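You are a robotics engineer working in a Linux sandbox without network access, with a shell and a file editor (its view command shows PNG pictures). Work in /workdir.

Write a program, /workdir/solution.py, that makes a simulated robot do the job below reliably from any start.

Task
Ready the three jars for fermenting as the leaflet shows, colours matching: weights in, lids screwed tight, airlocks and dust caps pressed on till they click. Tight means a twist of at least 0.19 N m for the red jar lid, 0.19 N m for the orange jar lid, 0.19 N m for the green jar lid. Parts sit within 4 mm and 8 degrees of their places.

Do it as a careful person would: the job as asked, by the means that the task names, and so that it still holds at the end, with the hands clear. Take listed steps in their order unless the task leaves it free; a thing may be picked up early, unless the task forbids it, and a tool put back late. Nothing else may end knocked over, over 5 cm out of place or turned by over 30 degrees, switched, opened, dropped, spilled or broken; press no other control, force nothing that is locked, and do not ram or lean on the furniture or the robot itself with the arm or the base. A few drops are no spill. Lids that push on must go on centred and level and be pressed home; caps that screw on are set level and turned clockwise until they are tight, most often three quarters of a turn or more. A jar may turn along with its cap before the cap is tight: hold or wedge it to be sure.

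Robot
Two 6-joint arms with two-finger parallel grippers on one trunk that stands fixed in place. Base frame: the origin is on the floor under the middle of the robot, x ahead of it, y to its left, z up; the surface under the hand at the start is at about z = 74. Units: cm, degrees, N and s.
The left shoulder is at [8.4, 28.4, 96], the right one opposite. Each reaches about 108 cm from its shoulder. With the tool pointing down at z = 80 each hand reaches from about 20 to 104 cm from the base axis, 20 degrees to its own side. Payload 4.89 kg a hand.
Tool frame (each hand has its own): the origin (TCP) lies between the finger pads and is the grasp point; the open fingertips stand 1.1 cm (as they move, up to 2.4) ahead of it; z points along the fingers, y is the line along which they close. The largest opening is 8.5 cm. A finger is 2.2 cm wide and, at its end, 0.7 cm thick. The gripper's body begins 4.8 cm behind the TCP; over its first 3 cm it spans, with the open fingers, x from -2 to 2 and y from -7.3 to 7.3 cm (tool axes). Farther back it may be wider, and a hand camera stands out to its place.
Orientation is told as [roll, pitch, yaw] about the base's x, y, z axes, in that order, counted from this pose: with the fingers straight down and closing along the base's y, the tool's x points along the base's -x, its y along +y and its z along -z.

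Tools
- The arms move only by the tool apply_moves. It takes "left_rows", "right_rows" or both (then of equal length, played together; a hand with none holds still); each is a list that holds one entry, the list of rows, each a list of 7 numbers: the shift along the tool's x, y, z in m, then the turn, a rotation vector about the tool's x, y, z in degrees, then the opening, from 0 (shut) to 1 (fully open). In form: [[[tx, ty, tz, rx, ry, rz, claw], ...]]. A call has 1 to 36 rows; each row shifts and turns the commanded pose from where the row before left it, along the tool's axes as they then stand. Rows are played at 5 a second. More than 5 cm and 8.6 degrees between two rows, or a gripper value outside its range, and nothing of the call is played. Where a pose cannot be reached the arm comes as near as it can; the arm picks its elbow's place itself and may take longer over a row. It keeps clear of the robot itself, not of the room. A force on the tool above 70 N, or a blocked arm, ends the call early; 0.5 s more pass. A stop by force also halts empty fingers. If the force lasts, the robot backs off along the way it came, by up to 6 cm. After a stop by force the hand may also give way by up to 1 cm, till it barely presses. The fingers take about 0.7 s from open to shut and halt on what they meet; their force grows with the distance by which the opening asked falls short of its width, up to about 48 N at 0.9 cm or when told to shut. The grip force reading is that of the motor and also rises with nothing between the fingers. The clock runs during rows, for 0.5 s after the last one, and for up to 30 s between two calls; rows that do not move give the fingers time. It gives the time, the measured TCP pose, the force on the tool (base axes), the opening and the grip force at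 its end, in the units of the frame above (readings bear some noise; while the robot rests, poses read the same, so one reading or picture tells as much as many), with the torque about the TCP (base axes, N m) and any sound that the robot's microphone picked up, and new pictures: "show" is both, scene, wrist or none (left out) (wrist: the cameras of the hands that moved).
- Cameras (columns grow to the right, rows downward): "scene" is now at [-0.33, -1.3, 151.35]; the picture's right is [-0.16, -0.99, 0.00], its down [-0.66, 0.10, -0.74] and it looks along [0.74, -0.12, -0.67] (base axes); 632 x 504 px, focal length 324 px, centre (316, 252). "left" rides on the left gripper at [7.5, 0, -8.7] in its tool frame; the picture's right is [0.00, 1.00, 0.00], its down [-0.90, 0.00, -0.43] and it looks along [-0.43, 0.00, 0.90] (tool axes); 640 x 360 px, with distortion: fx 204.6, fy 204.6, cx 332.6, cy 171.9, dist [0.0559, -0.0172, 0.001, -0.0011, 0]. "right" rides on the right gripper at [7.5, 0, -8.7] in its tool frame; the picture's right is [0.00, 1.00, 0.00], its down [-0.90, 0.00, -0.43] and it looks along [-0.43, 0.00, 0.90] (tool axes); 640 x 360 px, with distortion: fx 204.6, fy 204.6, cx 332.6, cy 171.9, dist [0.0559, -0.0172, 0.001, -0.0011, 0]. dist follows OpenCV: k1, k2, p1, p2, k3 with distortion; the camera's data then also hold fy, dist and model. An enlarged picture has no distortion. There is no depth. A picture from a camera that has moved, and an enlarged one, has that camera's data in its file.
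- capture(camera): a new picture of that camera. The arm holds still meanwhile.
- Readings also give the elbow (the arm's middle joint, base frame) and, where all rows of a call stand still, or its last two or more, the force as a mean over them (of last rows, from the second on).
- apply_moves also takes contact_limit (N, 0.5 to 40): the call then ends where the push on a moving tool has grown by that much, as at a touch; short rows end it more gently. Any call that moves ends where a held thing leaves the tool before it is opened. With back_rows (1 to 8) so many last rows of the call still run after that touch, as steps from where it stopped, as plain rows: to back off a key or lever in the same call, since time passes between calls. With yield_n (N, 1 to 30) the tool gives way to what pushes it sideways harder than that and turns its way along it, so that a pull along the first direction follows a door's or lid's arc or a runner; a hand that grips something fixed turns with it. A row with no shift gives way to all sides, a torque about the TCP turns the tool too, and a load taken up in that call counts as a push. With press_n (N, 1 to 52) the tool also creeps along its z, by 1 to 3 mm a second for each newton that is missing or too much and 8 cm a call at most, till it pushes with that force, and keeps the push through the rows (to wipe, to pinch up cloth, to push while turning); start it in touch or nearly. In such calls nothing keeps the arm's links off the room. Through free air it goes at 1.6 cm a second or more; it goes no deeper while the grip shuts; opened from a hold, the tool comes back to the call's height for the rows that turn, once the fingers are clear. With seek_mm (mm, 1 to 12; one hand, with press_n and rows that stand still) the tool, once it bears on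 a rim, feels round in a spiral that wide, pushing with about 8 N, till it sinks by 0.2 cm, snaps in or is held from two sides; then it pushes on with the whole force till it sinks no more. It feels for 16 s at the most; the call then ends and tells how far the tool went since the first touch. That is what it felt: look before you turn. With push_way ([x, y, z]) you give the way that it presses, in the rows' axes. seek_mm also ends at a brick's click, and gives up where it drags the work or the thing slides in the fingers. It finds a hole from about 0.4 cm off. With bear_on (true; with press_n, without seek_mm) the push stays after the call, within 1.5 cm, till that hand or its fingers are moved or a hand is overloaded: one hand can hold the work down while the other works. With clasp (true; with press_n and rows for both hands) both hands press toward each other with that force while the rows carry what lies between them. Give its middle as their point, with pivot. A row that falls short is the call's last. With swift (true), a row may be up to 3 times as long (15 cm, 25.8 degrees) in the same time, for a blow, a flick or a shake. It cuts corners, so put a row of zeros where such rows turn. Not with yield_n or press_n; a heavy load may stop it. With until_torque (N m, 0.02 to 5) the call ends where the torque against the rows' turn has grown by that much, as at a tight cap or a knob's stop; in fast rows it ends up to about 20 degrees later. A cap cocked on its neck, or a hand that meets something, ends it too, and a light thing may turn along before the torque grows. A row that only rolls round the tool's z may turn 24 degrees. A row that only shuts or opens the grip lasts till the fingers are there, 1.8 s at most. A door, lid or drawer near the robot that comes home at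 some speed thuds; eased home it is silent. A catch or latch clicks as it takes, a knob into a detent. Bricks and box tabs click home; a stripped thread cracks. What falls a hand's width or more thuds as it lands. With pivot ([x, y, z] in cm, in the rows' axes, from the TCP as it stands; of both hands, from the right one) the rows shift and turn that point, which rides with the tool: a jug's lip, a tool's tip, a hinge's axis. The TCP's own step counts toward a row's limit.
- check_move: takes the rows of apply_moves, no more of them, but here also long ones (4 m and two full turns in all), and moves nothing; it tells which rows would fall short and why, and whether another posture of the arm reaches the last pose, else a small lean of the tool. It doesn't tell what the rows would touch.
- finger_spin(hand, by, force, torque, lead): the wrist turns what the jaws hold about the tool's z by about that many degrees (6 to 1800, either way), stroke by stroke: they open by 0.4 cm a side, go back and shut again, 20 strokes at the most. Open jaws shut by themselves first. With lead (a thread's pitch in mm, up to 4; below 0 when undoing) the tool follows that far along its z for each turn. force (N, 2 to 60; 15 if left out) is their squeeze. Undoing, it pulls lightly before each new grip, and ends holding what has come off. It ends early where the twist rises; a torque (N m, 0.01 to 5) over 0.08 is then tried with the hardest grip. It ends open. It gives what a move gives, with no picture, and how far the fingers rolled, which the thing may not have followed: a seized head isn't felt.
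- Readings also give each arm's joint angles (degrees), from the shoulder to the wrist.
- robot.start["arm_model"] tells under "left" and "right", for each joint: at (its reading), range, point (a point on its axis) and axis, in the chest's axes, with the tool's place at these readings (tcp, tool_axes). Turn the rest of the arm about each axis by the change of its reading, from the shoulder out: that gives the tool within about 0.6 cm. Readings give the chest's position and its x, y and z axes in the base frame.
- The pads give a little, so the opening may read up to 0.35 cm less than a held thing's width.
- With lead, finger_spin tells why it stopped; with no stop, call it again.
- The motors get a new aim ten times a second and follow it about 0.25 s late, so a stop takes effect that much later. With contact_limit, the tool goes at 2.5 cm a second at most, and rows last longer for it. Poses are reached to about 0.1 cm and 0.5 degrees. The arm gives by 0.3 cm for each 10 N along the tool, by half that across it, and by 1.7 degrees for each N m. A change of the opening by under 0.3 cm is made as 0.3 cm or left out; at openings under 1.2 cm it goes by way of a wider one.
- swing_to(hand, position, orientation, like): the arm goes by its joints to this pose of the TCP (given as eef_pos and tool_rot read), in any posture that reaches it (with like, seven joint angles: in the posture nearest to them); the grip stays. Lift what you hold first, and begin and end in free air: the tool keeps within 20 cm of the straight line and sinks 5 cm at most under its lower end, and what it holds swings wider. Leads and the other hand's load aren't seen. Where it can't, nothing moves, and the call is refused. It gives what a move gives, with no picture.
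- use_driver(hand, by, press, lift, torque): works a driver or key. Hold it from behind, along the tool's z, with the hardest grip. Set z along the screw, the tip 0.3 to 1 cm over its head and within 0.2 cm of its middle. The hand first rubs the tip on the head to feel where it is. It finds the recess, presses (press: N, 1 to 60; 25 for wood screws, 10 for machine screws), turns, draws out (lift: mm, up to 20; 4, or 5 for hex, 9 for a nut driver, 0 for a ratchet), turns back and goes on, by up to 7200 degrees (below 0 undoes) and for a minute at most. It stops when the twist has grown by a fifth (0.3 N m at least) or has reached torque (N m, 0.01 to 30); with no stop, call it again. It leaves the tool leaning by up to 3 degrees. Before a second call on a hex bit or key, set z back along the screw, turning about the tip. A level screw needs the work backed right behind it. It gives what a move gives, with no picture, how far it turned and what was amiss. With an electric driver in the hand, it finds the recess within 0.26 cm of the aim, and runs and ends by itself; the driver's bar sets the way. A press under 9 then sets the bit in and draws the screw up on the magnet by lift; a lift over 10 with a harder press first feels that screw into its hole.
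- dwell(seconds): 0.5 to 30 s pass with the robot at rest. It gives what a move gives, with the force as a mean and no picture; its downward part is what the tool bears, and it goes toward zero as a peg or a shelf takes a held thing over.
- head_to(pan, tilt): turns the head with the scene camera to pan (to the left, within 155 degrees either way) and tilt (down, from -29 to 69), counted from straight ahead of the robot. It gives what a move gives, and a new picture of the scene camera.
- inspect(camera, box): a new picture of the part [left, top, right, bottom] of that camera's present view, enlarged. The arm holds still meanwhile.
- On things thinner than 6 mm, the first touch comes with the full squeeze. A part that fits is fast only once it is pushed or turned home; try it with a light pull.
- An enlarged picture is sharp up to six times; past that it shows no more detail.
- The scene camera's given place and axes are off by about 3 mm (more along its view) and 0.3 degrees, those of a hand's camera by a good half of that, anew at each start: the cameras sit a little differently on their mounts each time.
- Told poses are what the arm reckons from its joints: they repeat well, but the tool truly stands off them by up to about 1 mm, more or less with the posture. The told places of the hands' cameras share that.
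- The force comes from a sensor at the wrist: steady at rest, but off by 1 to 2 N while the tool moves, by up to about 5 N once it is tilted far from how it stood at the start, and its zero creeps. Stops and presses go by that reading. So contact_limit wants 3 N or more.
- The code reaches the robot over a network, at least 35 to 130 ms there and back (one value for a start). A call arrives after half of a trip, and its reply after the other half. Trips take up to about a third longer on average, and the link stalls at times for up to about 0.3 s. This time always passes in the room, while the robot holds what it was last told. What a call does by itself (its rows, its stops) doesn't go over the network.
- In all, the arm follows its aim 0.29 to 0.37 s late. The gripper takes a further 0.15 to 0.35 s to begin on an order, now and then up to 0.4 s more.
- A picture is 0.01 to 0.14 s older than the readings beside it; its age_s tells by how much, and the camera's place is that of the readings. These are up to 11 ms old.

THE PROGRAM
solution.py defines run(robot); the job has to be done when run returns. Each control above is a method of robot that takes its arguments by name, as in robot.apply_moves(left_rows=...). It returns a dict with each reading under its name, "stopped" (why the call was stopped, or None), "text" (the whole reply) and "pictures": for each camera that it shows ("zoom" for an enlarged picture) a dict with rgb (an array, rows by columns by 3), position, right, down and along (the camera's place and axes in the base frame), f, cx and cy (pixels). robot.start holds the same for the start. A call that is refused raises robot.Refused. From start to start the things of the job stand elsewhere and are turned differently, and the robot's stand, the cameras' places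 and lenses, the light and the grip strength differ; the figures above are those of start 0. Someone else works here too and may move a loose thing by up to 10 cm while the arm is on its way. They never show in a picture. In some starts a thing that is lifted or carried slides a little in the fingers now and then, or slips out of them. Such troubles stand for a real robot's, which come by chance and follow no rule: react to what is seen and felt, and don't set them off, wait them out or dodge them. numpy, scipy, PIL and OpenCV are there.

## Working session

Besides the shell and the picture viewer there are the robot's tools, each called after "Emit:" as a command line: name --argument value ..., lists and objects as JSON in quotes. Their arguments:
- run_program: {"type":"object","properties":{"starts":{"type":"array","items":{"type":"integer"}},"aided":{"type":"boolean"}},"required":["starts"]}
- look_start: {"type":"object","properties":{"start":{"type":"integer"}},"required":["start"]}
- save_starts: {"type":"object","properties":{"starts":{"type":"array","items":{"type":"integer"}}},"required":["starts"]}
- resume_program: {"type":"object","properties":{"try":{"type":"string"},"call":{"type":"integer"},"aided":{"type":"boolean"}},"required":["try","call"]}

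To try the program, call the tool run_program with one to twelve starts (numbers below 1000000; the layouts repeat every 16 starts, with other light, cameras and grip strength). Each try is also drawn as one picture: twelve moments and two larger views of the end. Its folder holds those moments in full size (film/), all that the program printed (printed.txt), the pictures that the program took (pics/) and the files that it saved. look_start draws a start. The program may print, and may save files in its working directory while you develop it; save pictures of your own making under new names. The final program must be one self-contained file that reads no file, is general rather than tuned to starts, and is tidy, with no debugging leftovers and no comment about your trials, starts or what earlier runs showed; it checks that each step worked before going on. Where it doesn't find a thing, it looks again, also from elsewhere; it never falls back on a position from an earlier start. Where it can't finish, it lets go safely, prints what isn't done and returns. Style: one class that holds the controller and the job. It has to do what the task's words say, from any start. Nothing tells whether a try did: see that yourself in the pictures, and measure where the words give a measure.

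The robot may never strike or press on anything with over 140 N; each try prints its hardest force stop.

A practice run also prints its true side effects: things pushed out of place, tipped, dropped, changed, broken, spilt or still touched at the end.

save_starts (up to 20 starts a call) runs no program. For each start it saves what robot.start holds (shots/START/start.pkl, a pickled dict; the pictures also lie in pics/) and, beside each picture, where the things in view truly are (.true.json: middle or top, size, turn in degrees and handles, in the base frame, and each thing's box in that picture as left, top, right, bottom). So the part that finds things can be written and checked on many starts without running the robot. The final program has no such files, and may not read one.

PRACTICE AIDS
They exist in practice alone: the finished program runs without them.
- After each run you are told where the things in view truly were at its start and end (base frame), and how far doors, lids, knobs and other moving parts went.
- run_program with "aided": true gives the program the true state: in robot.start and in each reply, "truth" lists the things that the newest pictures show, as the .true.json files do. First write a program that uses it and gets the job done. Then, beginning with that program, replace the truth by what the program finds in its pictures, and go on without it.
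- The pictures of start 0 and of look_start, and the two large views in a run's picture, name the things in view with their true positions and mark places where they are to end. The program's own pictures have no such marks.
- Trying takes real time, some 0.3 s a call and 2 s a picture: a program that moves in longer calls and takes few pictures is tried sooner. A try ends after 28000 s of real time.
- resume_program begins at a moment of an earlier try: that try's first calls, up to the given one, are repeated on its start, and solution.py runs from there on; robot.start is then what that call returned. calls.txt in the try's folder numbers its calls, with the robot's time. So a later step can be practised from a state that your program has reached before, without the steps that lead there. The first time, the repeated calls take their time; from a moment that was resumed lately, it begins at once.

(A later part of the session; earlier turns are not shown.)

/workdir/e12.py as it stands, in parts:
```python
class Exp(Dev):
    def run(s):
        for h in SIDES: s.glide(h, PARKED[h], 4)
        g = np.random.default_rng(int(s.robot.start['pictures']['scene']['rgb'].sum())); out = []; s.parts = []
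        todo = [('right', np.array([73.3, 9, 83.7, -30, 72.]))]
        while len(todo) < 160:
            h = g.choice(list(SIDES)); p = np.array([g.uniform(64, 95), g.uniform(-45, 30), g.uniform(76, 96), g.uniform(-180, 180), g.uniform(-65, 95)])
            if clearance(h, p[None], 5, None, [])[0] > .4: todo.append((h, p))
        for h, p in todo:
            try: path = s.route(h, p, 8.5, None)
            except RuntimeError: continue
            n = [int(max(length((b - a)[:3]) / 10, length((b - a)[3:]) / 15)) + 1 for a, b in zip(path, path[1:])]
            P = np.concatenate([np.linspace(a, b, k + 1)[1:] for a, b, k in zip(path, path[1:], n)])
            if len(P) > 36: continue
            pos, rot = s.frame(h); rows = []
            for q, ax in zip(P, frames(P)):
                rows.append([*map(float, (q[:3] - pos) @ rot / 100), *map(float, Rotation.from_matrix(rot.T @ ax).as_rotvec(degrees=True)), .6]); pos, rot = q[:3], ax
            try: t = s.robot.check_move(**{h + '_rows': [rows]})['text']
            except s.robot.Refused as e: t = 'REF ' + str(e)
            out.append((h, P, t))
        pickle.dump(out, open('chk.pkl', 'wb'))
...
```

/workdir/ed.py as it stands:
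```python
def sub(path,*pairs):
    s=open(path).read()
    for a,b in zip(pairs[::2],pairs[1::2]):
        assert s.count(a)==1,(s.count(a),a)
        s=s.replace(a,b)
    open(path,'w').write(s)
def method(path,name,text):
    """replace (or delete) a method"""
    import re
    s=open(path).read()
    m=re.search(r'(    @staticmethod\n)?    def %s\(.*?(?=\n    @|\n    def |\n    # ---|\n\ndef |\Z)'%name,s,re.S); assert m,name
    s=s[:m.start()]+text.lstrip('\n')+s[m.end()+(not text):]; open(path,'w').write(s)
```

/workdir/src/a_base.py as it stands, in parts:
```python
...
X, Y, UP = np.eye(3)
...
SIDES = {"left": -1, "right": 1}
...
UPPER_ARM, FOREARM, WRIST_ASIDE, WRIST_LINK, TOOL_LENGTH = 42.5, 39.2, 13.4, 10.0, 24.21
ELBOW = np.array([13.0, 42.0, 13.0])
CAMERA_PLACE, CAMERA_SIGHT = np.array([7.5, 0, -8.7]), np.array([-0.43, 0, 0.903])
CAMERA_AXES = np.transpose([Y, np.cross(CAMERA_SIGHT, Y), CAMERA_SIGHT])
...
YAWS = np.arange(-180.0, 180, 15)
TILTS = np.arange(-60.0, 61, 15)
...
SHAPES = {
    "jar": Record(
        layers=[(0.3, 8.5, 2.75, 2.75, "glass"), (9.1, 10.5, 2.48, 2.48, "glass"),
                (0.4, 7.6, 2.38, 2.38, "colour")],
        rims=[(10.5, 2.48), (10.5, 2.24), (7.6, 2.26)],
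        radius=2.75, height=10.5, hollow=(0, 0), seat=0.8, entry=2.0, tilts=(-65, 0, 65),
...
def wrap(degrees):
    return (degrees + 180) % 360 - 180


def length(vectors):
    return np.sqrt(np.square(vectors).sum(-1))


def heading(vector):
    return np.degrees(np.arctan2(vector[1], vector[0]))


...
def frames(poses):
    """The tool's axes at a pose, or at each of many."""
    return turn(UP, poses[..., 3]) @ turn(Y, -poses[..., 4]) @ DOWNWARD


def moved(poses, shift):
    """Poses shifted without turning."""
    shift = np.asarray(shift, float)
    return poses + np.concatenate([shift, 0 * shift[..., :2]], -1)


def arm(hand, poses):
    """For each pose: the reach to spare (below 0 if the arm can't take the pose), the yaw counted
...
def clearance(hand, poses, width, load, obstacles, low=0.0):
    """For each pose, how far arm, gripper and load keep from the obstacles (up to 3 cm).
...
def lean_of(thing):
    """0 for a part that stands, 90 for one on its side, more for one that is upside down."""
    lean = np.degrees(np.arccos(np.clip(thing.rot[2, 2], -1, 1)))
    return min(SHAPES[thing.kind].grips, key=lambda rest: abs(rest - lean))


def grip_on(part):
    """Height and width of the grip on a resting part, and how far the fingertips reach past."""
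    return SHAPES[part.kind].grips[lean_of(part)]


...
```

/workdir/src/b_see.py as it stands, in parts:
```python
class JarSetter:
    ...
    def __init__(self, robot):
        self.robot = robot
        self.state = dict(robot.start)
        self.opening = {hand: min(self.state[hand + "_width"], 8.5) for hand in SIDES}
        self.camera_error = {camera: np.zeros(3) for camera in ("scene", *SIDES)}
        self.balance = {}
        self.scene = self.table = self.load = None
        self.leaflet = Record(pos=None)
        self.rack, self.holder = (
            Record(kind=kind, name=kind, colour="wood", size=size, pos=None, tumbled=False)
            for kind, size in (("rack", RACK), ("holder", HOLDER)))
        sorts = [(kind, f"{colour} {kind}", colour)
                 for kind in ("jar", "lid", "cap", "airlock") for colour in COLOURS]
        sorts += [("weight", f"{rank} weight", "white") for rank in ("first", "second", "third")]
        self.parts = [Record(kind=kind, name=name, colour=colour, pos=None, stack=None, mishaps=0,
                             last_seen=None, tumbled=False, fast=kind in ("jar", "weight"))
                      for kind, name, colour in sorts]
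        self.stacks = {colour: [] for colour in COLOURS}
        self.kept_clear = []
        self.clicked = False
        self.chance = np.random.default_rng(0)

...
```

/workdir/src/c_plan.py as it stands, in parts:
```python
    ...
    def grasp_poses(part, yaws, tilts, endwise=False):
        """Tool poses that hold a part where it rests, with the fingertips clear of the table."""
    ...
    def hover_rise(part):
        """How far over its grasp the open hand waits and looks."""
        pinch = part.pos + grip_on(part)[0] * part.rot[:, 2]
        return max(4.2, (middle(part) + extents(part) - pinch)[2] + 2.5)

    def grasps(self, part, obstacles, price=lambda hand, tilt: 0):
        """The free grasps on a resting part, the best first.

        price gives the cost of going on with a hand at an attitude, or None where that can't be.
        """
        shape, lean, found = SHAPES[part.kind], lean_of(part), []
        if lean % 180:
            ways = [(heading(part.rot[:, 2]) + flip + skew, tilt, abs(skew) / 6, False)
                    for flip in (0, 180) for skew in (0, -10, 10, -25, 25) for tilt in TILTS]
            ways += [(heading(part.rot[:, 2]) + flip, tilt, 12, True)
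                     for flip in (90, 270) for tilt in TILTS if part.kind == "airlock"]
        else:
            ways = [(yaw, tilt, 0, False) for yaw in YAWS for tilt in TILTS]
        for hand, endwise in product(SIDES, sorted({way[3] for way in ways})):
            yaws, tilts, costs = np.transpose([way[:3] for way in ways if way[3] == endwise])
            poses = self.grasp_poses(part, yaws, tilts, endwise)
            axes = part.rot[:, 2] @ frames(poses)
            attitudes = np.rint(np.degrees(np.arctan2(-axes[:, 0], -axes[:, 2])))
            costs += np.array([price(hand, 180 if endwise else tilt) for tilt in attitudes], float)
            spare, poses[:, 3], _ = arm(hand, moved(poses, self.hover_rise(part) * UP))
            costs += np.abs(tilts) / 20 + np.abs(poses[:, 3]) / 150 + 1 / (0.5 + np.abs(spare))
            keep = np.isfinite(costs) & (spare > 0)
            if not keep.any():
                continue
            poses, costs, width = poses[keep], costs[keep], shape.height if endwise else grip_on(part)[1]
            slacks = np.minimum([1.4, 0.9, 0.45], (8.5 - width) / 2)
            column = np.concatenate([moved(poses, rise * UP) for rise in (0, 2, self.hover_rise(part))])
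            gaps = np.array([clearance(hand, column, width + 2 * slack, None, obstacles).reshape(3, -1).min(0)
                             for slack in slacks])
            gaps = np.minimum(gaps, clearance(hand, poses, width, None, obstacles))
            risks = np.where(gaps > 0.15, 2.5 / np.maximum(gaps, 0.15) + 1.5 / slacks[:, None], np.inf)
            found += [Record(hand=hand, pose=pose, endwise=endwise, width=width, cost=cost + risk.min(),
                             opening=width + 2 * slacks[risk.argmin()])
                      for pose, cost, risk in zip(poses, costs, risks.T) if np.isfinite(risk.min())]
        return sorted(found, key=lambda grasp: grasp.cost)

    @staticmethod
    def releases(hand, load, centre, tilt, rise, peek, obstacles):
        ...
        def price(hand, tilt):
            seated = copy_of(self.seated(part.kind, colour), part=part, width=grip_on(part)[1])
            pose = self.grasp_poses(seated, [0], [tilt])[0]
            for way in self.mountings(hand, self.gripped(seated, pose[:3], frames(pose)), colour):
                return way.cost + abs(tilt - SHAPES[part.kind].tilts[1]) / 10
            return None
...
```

```bash
cd /workdir && cat build.sh ed.py lg.sh dev.py sim.py; ls runs | tail -15
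```

```text
cat src/a_base.py src/b_see.py src/c_plan.py src/d_move.py src/e_job.py > main.py
if [ "$1" = final ]; then cp main.py solution.py; else cat main.py dev.py $@ > solution.py; fi
python -c "import solution"
def sub(path,*pairs):
    s=open(path).read()
    for a,b in zip(pairs[::2],pairs[1::2]):
        assert s.count(a)==1,(s.count(a),a)
        s=s.replace(a,b)
    open(path,'w').write(s)
def method(path,name,text):
    """replace (or delete) a method"""
    import re
    s=open(path).read()
    m=re.search(r'(    @staticmethod\n)?    def %s\(.*?(?=\n    @|\n    def |\n    # ---|\n\ndef |\Z)'%name,s,re.S); assert m,name
    s=s[:m.start()]+text.lstrip('\n')+s[m.end()+(not text):]; open(path,'w').write(s)
# lg.sh run 'sed range'
sed -n "$2" runs/$1/log.txt | sed 's/stopped in row/SR/; s/the torque grew by the amount asked.*/TQ/; s/ (right hand)//; s/ (left hand)//; s/TOUCH.*/TOUCH/; s/  */ /g; s/\[ /[/g; s/ \]/]/g; s/, / /g' | sed "s/'//g; s/contact_limit/cl/" | cut -c1-${3:-190}


# ======================= development only =======================
import pickle, time, traceback, copy, builtins
np.set_printoptions(precision=2, suppress=True, linewidth=200)
_log = []
def log(*a): _log.append(' '.join(map(str, a)))
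def print(*a):
    log('PRINT', *a)
    if not a[0].startswith('Trying'): builtins.print(a[0][:700] if 'File' in a[0] else a[0][:100])
def tname(t):
    if t.kind == 'weight': return 'pickling weight'
    if t.kind == 'holder': return 'jar holder'
    if t.kind == 'jar': return {'red': 'radish', 'orange': 'carrot', 'green': 'bean'}[t.colour] + ' jar'
    return t.colour + {'lid': ' jar lid', 'cap': ' dust cap', 'airlock': ' airlock'}.get(t.kind, '?')
class Proxy:
    def __init__(s, r): s.r = r; s.start = r.start; s.Refused = r.Refused; s.n = 0; s.truth = []; s.zooms = 0; s.last = None
    def __getattr__(s, k):
        def f(**kw):
            s.n += 1; r = getattr(s.r, k)(**kw); s.last = r
            if k == 'inspect': s.zooms += 1
            t = r.get('truth')
            if t and r.get('pictures'): s.truth = t['things'] if isinstance(t, dict) else t
            return r
        return f
class Dev(JarSetter):
    fits = []; marks = {}
    def err(s, t):
        c = [x for x in s.robot.truth if x['name'] == tname(t)]
        if not c: return ''
        x = min(c, key=lambda x: length(x['centre'] - middle(t)))
        return f"err {middle(t) - x['centre']} tilt {np.degrees(np.arccos(np.clip(t.rot[2,2],-1,1))):.1f}/{x['tilt']}"
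    def snapshot(s): return pickle.dumps({k: v for k, v in vars(s).items() if k not in ('robot', 'scene', 'state')} | dict(state={k: v for k, v in s.state.items() if k.startswith(('left', 'right'))}))
    def play(s, hand, rows, **o):
        r = super().play(hand, rows, **o); d = s.state
        extra = [l[:200] for l in d['text'].split('\n') if not l.startswith(('left_', 'right_', 'chest', 'head pan', 'time_s')) and 'joints allow' not in l and 'stops so far' not in l]
        import sys
        f = sys._getframe(1)
        while f.f_code.co_name in ('follow',): f = f.f_back
        log(f"  #{s.robot.n} t{d['time_s']} {f.f_code.co_name} {hand[0]} n{len(rows)}", s.pose(hand), 'F', d[hand + '_ft_force'], 'M', d[hand + '_moment'], 'w', d[hand + '_width'], d[hand + '_grip_force'], {k: v for k, v in o.items() if k != 'push_way'} or '', ' / '.join(extra).replace('the force on the tool changed by as much as was asked','TOUCH'))
        return r
    def fit(s, view, thing, shifts, turns=(), pivot=None):
        f, q = super().fit(view, thing, shifts, turns, pivot)
        import sys
        fr = sys._getframe(1)
        while fr.f_code.co_name in ('fit_resting', '<genexpr>'): fr = fr.f_back
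        if view.camera != 'scene':
            s.fits.append(dict(by=fr.f_code.co_name, zoom=s.robot.zooms - 1, view={k: v for k, v in vars(view).items() if k not in ('rgb', 'tints', 'shades')}, args=pickle.dumps((thing, shifts, turns, pivot)), out=pickle.dumps(f), q=q, me=s.snapshot(), truth=s.robot.truth, n=s.robot.n))
            log(f"  fit{len(s.fits)-1} z{s.robot.zooms-1} {fr.f_code.co_name} {thing.name} q{q:.2f} d{middle(f) - middle(thing)}", s.err(f), ('prior ' + s.err(thing)) if pivot is not None else '')
        return f, q
    def take(s, p, g):
        log(f"TAKE {p.name} {middle(p)} {g.hand} {g.pose} open {g.opening:.1f} cost {g.cost:.1f} direct {g.direct}"); return super().take(p, g)
    def advance(s, kind):
        s.marks[s.robot.n] = s.snapshot(), pickle.dumps({k: v for k, v in vars(s.scene).items() if k not in ('rgb', 'tints', 'shades')}); log('ADVANCE', kind, 'call', s.robot.n); return super().advance(kind)
    def mount(s, c):
        log('MOUNT', s.load.name, c); return super().mount(c)
    def put_aside(s, *a):
        log('ASIDE', s.load.name); return super().put_aside(*a)
    def label_votes(s, v):
        r = super().label_votes(v); log('votes', r); return r
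    def get_bearings(s):
        super().get_bearings(); log('cam', s.camera_error, 'missing', [p.name for p in s.missing()])
RESUME = None
def run(robot):
    J = Dev(Proxy(robot)); t = time.time()
    try:
        if RESUME:
            me, scene, start = pickle.loads(RESUME); me = pickle.loads(me); me['state'].update({k: v for k, v in robot.start.items()})
            vars(J).update(me); J.scene = Record(**pickle.loads(scene)); J.get_bearings = lambda: None
            J.robot.start = dict(pictures={c: dict(f=204.6, cx=332.6, cy=171.9, rgb=np.zeros((504, 632, 3) if c == 'scene' else (360, 640, 3), np.uint8)) for c in ('scene', 'left', 'right')})
            J.snapshot = lambda: b''
        J.run()
    except Exception: print(traceback.format_exc()[-900:])
    finally:
        builtins.print(f"real {time.time() - t:.0f}s cpu {time.process_time():.0f}s mishaps {sum(l.startswith('PRINT') for l in _log)} slips {sum('slipped' in l for l in _log)}", {c: ''.join(p.kind[0] + ('' if p.fast else '!') for p in st) for c, st in J.stacks.items()})
        open('log.txt', 'w').write('\n'.join(_log) + '\n'); pickle.dump((J.fits, J.marks), open('fits.pkl', 'wb'))
"""offline planning test: python sim.py layouts... (>=16: random layouts)"""
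import sys,time,pickle,traceback
from main import *
from u import truth
np.set_printoptions(precision=1,suppress=True,linewidth=200)
import os; TUMBLE=os.environ.get('TUMBLE')
class Refused(Exception): pass
class Fake:
    Refused=Refused
    def __init__(s):
        s.p={h:PARKED[h][:3].copy() for h in SIDES}; s.R={h:DOWNWARD.copy() for h in SIDES}; s.w={h:8.5 for h in SIDES}; s.t=0; s.calls=0; s.floor=0; s.start=s.read()
    def read(s):
        d={'stopped':None,'text':''}
        for h in SIDES: d.update({h+'_eef_pos':s.p[h].copy(),h+'_tool_rot':Rotation.from_matrix(s.R[h]@DOWNWARD).as_euler('xyz',degrees=True),h+'_width':s.w[h]})
        return d
    def apply_moves(s,**k):
        s.calls+=1
        for h in SIDES:
            for r in k.get(h+'_rows',[[]])[0]:
                assert length(np.array(r[:3]))<=.05 and length(np.array(r[3:6]))<=8.6,r
                s.p[h]+=s.R[h]@r[:3]*100; s.R[h]=s.R[h]@turn(np.array(r[3:6]),1); s.w[h]=max(r[6]*8.5,s.floor); s.t+=.2
        s.t+=.6; return s.read()
def layout(n):
    if n<16:
        T=truth(n); L={}
        h=[t for t in T if 'holder' in t['name']][0]; L['holder']=(h['centre'],h['yaw'])
        L['rack']=([90.3,{0:-43.6,11:-25.4,6:-34.2}.get(n,h['centre'][1]-30.3)],-90); L['leaf']=({0:104.3,2:102.5,6:103,7:103.5}.get(n,107),h['centre'][1]-5)
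        ws=iter(('first','second','third'))
        for t in T:
            m=t['name'].replace('radish','red').replace('carrot','orange').replace('bean','green').replace('jar lid','lid').replace('dust ','')
            if 'weight' in m: m=next(ws)+' weight'
            L[m]=(t['centre'],t['yaw'],t['tilt'])
        return L
    g=np.random.default_rng(n); hy=g.uniform(-24,5)
    return dict(holder=([g.uniform(80,92),hy],g.choice([-90+g.uniform(-6,6),g.uniform(-180,180)])),rack=([90.3,hy-30.3],-90),leaf=(g.uniform(106,109),hy-5),g=g)
class Sim(JarSetter):
    def setup(s,n):
        L=layout(n); s.log=[]
        s.table=Record(kind='table',pos=np.array([94,L['holder'][0][1]-6,71.]),rot=np.eye(3),size=np.array([73,129.,3]))
        s.leaflet=Record(kind='leaflet',name='leaflet',pos=np.array([L['leaf'][0]+8,L['leaf'][1],74]),rot=np.eye(3),size=np.array([16,44,28.]))
        for t in(s.holder,s.rack): t.pos=np.array([*L[t.name][0][:2],74.]); t.rot=turn(UP,L[t.name][1])
        for p in s.parts:
            if p.name in L:
                c,y,t=L[p.name]; r=resting(p,np.array(c),y,90*round(t/90)); r.pos[2]+=.7*(p.kind=='airlock' and t<45)
            else:
                g=L.get('g') or np.random.default_rng(0); hy=s.holder.pos[1]
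                lo,hi={'jar':(-5,50),'weight':(-12,45),'lid':(-55,8),'airlock':(-48,0),'cap':(-35,30)}[p.kind]
                while True:
                    r=resting(p,np.array([g.uniform(65,106),hy+g.uniform(lo,hi)]),g.uniform(0,360),90*(p.kind=='airlock'))
                    if s.stretch(r.pos)<104 and min(distance(o,load_balls(r)[:,:3]).min() for o in s.things())>1.3: break
            if TUMBLE and p.kind!='airlock' and p.name.split()[0] in('red','first'):
                g=np.random.default_rng(n); t=resting(p,middle(r),g.uniform(0,360),g.choice(list(SHAPES[p.kind].grips)[1:]))
                if min(distance(o,load_balls(t)[:,:3]).min() for o in s.things())>.5: r=t
            p.pos,p.rot=r.pos,r.rot
    def get_bearings(s): pass
    def look_over(s,p):
        l=np.degrees(np.arccos(p.rot[2,2])); r=resting(p,middle(p),heading(p.rot[:,2]),0 if l<65 else lean_of(p)); p.pos,p.rot=r.pos,r.rot; s.log[-1]+=f'~{l:.0f}'
    def look(s,*a): return Record(eye=np.array([0,0,150.]))
    def watch(s,*a): return s.look()
    def showing(s,*a): return np.zeros(1)
    def refind(s,*a): return True
    def find_seat(s,*a): return True
    def check_load(s,*a): return False
    def fit(s,v,t,*a): return t,1
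    def share_of(s,*a): return 1
    def screw_down(s,h,l): l.fast=True
    def glide(s,*a,**k): return super().glide(*a,**k) or sys._getframe(1).f_code.co_name in('fasten','put_aside')
    def press_home(s,h,f): s.clicked=f[-1]>40
    def take(s,p,g):
        s.robot.floor=g.width; s.log.append(f"{p.name[0]}{p.kind[0].upper()}:{g.hand[0]}{g.pose[4]:.0f}{'E'*int(g.endwise)}({g.cost:.0f})"); super().take(p,g)
    def put_aside(s,c):
        p=s.load.part; super().put_aside(c); s.log[-1]+=f'>[{p.pos[0]:.0f},{p.pos[1]:.0f}]'
    def holder_carry(s,g):
        r=super().holder_carry(g); s.robot.floor=WEB; s.log.append(f'HOLDER{r[0]} {length(g.pos-s.holder.pos):.1f}cm {wrap(heading(g.rot[:,0])-heading(s.holder.rot[:,0])):.0f}deg'); return r
if __name__=='__main__':
  brief=sys.argv[1]=='-b'
  for n in map(int,sys.argv[1+brief:]):
    J=Sim(Fake()); J.setup(n); t=time.time()
    try: J.run()
    except Exception: traceback.print_exc()
    ok=sum(map(len,J.stacks.values()))==15
    print(n,'OK' if ok else 'FAIL',f'cpu{time.time()-t:.0f} sim{J.robot.t:.0f} ops{len(J.log)}',' '.join(x for x in J.log if not ok or not brief and('>' in x or 'HOLD' in x or int(x.split('(')[1].split(')')[0])>9)),flush=True)
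019_start31
019_start36
019_start42
020_start44
020_start45
020_start46
020_start47
020_start48
020_start49
020_start50
020_start51
020_start52
020_start53
020_start54
020_start55
```

```bash
cd /workdir && grep -n "TAKE red airlock" runs/020_start55/log.txt | head -20; n=$(grep -n "TAKE red airlock" runs/020_start55/log.txt | head -1 | cut -d: -f1); ./lg.sh 020_start55 "$n,$((n+24))p" 200
```

```text
358:TAKE red airlock [ 95.8  -27.02  75.6 ] right [ 95.89 -25.28  76.69 103.09 -30.  ] open 4.1 cost 24.5 direct True
367:TAKE red airlock [ 95.98 -27.05  75.6 ] right [ 96.04 -25.31  76.69 104.22 -30.  ] open 4.1 cost 19.6 direct True
376:TAKE red airlock [ 96.06 -27.09  75.6 ] right [ 96.01 -25.35  76.69 108.   -30.  ] open 4.1 cost 18.6 direct True
385:TAKE red airlock [ 96.03 -27.09  75.6 ] right [ 95.94 -25.35  76.69 109.36 -30.  ] open 4.1 cost 19.1 direct True
394:TAKE red airlock [ 96.02 -27.06  75.6 ] right [ 95.87 -25.33  76.69 111.14 -30.  ] open 4.1 cost 19.7 direct True
403:TAKE red airlock [ 96.06 -27.05  75.6 ] right [ 95.88 -25.32  76.69 112.07 -30.  ] open 4.1 cost 19.0 direct True
412:TAKE red airlock [ 96.04 -27.05  75.6 ] right [ 95.82 -25.33  76.69 113.58 -30.  ] open 4.1 cost 19.4 direct True
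421:TAKE red airlock [ 96.03 -27.04  75.6 ] right [ 95.77 -25.32  76.69 114.81 -30.  ] open 4.1 cost 19.7 direct True
430:TAKE red airlock [ 96.04 -27.01  75.6 ] right [ 95.72 -25.3   76.69 116.89 -30.  ] open 4.1 cost 19.6 direct True
439:TAKE red airlock [ 96.01 -27.01  75.6 ] right [ 95.63 -25.31  76.69 118.62 -30.  ] open 4.1 cost 20.4 direct True
448:TAKE red airlock [ 96.01 -27.01  75.6 ] right [ 95.59 -25.32  76.69 120.1  -30.  ] open 4.1 cost 20.3 direct True
457:TAKE red airlock [ 95.99 -26.98  75.6 ] right [ 95.53 -25.3   76.69 121.68 -30.  ] open 4.1 cost 20.7 direct True
466:TAKE red airlock [ 95.97 -26.97  75.6 ] right [ 95.44 -25.31  76.69 123.93 -30.  ] open 4.1 cost 21.3 direct True
TAKE red airlock [95.8 -27.02 75.6] right [95.89 -25.28 76.69 103.09 -30.] open 4.1 cost 24.5 direct True
 #261 t518.5 travel r n25 [95.86 -25.3 80.9 -256.95 -29.9] F [-0.4 -0.6 -0.5] M [0.09 -0.07 0.01] w 4.05 0.1 
 fit114 z57 refind red airlock q0.83 d[0.18 -0.04 0.03] err [-0.02 -0.05 0.03] tilt 90.0/90 
 fit115 z57 refind red airlock q0.82 d[0. 0.07 0.03] err [-0.02 -0.05 0.03] tilt 90.0/90 
 #263 t519.5 glide r n1 [96.09 -25.27 79.91 -256. -30.1] F [-0.2 -0.1 -0.2] M [0.06 -0.05 0.0] w 4.05 0.0 
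 #264 t521.5 glide r n8 [96.04 -25.37 77.68 -255.8 -30.] F [0.0 -0.7 -0.2] M [0.13 0.0 -0.03] w 4.05 0.0 {cl: 5} SR 7: TOUCH
 #265 t522.9 glide r n4 [96.07 -25.36 81.97 -255.8 -29.9] F [-0.2 -0.6 -1.2] M [0.06 -0.07 -0.02] w 4.05 0.1 
PRINT Trying again: the fingers met something beside the red airlock.
ADVANCE airlock call 265
TAKE red airlock [95.98 -27.05 75.6] right [96.04 -25.31 76.69 104.22 -30.] open 4.1 cost 19.6 direct True
 #266 t524.7 travel r n5 [96.07 -25.25 80.9 -255.8 -30.] F [-0.2 -0.6 -0.2] M [0.12 -0.06 0.01] w 4.05 0.1 
 fit116 z58 refind red airlock q0.80 d[0.08 -0.03 0.01] err [0.06 -0.09 0.01] tilt 90.0/90 
 fit117 z58 refind red airlock q0.80 d[-0.1 0.07 0.01] err [0.06 -0.09 0.01] tilt 90.0/90 
 #268 t525.7 glide r n1 [95.99 -25.35 79.92 -251.75 -30.2] F [0.3 -0.4 -0.4] M [0.08 0.01 -0.04] w 4.05 0.0 
 #269 t527.7 glide r n8 [95.96 -25.37 77.89 -251.7 -30.2] F [-0.2 -0.3 -0.4] M [0.06 -0.03 -0.02] w 4.05 0.1 {cl: 5} SR 7: TOUCH
 #270 t529.1 glide r n4 [96.06 -25.39 82.09 -252.25 -30.] F [0.5 -0.7 -0.5] M [0.12 0.04 -0.05] w 4.05 0.0 
PRINT Trying again: the fingers met something beside the red airlock.
ADVANCE airlock call 270
TAKE red airlock [96.06 -27.09 75.6] right [96.01 -25.35 76.69 108. -30.] open 4.1 cost 18.6 direct True
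 #271 t530.9 travel r n5 [95.95 -25.39 80.89 -251.8 -30.2] F [-0.1 -0.2 -0.2] M [0.06 -0.03 -0.01] w 4.05 0.0 
 fit118 z59 refind red airlock q0.80 d[-0.03 -0. 0.02] err [0.03 -0.09 0.02] tilt 90.0/90 
 fit119 z59 refind red airlock q0.81 d[-0.03 -0. 0.02] err [0.03 -0.09 0.02] tilt 90.0/90 
 #273 t531.9 glide r n1 [95.94 -25.36 79.91 -250.75 -29.5] F [0.4 -0.3 -0.5] M [0.07 0.01 -0.03] w 4.05 0.1 
 #274 t534.0 glide r n8 [95.93 -25.33 77.82 -250.8 -30.] F [0.0 -0.8 -0.3] M [0.12 0.0 -0.01] w 4.05 0.1 {cl: 5} SR 8: TOUCH
 #275 t535.5 glide r n4 [95.91 -25.34 82.11 -250.8 -30.2] F [-0.6 -0.7 -0.6] M [0.13 -0.12 0.01] w 4.05 0.0 
```

```bash
cd /workdir && cat > /tmp/p1.py <<'EOF'
from ed import *
method('src/c_plan.py','grasps','''
    def grasps(self, part, obstacles, price=lambda hand, tilt: 0):
        """The free grasps on a resting part, the best first.

        price gives the cost of going on with a hand at an attitude, or None where that can't be.
        A part on its side may be taken askew, and an airlock even by its ends (a skew of 90).
        """
        lying, rise, found = lean_of(part) % 180, self.hover_rise(part), []
        skews = (0,) if not lying else (0, 10, 25, 90) if part.kind == "airlock" else (0, 10, 25)
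        for hand, skew in product(SIDES, skews):
            yaws = heading(part.rot[:, 2]) + np.unique(wrap(np.add.outer((0, 180), (-skew, skew))))
            yaws, tilts = np.transpose(list(product(yaws if lying else YAWS, TILTS)))
            endwise = skew == 90
            poses = self.grasp_poses(part, yaws, tilts, endwise)
            spare, poses[:, 3], _ = arm(hand, moved(poses, rise * UP))
            axes = part.rot[:, 2] @ frames(poses)
            attitudes = np.rint(np.degrees(np.arctan2(-axes[:, 0], -axes[:, 2])))
            costs = np.array([price(hand, 180 if endwise else tilt) for tilt in attitudes], float)
            costs += min(skew / 6, 12) + np.abs(tilts) / 20 + np.abs(poses[:, 3]) / 150 + 1 / (0.5 + np.abs(spare))
            costs += sum(4 * (length(poses - failed) < 8) for failed in self.failed_grasps)
            keep = np.isfinite(costs) & (spare > 0)
            if not keep.any():
                continue
            poses, costs = poses[keep], costs[keep]
            width = SHAPES[part.kind].height if endwise else grip_on(part)[1]
            span = (width + FINGER * np.sin(np.radians(skew % 90))) / np.cos(np.radians(skew % 90))
            slacks = np.minimum([1.4, 0.9, 0.45], (8.5 - span) / 2)
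            column = np.concatenate([moved(poses, height * UP) for height in (0, 2, rise)])
            gaps = np.array([clearance(hand, column, span + 2 * slack, None, obstacles).reshape(3, -1).min(0)
                             for slack in slacks])
            gaps = np.minimum(gaps, clearance(hand, poses, width, None, obstacles))
            risks = np.where(gaps > 0.15, 2.5 / np.maximum(gaps, 0.15) + 1.5 / slacks[:, None], np.inf)
            found += [Record(hand=hand, pose=pose, endwise=endwise, width=width, cost=cost + risk.min(),
                             opening=span + 2 * slacks[risk.argmin()])
                      for pose, cost, risk in zip(poses, costs, risks.T) if np.isfinite(risk.min())]
        return sorted(found, key=lambda grasp: grasp.cost)
''')
sub('src/a_base.py','ELBOW = np.array([13.0, 42.0, 13.0])\n','ELBOW, FINGER = np.array([13.0, 42.0, 13.0]), 2.2\n')
sub('src/b_see.py','        self.kept_clear = []\n','        self.kept_clear, self.failed_grasps = [], []\n')
sub('src/e_job.py','''        finally:
            self.rise(hand, rise)
''','''        except RuntimeError:
            self.failed_grasps.append(planned)
            raise
        finally:
            self.rise(hand, rise)
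''')
EOF
PYTHONPATH=. python /tmp/p1.py && ./build.sh && (python sim.py -b $(seq 0 17) > o1.txt 2>&1 & python sim.py -b $(seq 18 35) > o2.txt 2>&1; wait; cat o1.txt o2.txt | cut -c1-400)
```

```text
0 OK cpu5 sim487 ops17 
1 OK cpu9 sim516 ops19 
2 OK cpu7 sim510 ops18 
3 OK cpu4 sim396 ops15 
4 OK cpu4 sim443 ops16 
5 OK cpu6 sim483 ops18 
6 OK cpu11 sim541 ops20 
7 OK cpu7 sim476 ops16 
8 OK cpu11 sim559 ops20 
9 OK cpu5 sim430 ops16 
10 OK cpu7 sim504 ops17 
11 OK cpu6 sim468 ops16 
12 OK cpu7 sim540 ops19 
13 OK cpu8 sim488 ops17 
14 OK cpu5 sim456 ops18 
15 OK cpu14 sim535 ops18 
16 OK cpu8 sim494 ops17 
17 OK cpu6 sim465 ops16 
18 OK cpu6 sim471 ops18 
19 OK cpu9 sim487 ops18 
20 OK cpu5 sim436 ops16 
21 OK cpu9 sim576 ops20 
22 OK cpu5 sim496 ops18 
23 OK cpu9 sim511 ops18 
24 OK cpu5 sim489 ops18 
25 OK cpu5 sim419 ops16 
26 OK cpu5 sim475 ops17 
27 OK cpu6 sim459 ops16 
28 OK cpu14 sim534 ops19 
29 OK cpu4 sim460 ops18 
30 OK cpu5 sim492 ops18 
31 OK cpu4 sim442 ops15 
32 OK cpu5 sim495 ops18 
33 OK cpu9 sim518 ops19 
34 OK cpu4 sim476 ops17 
35 OK cpu4 sim473 ops18 
```

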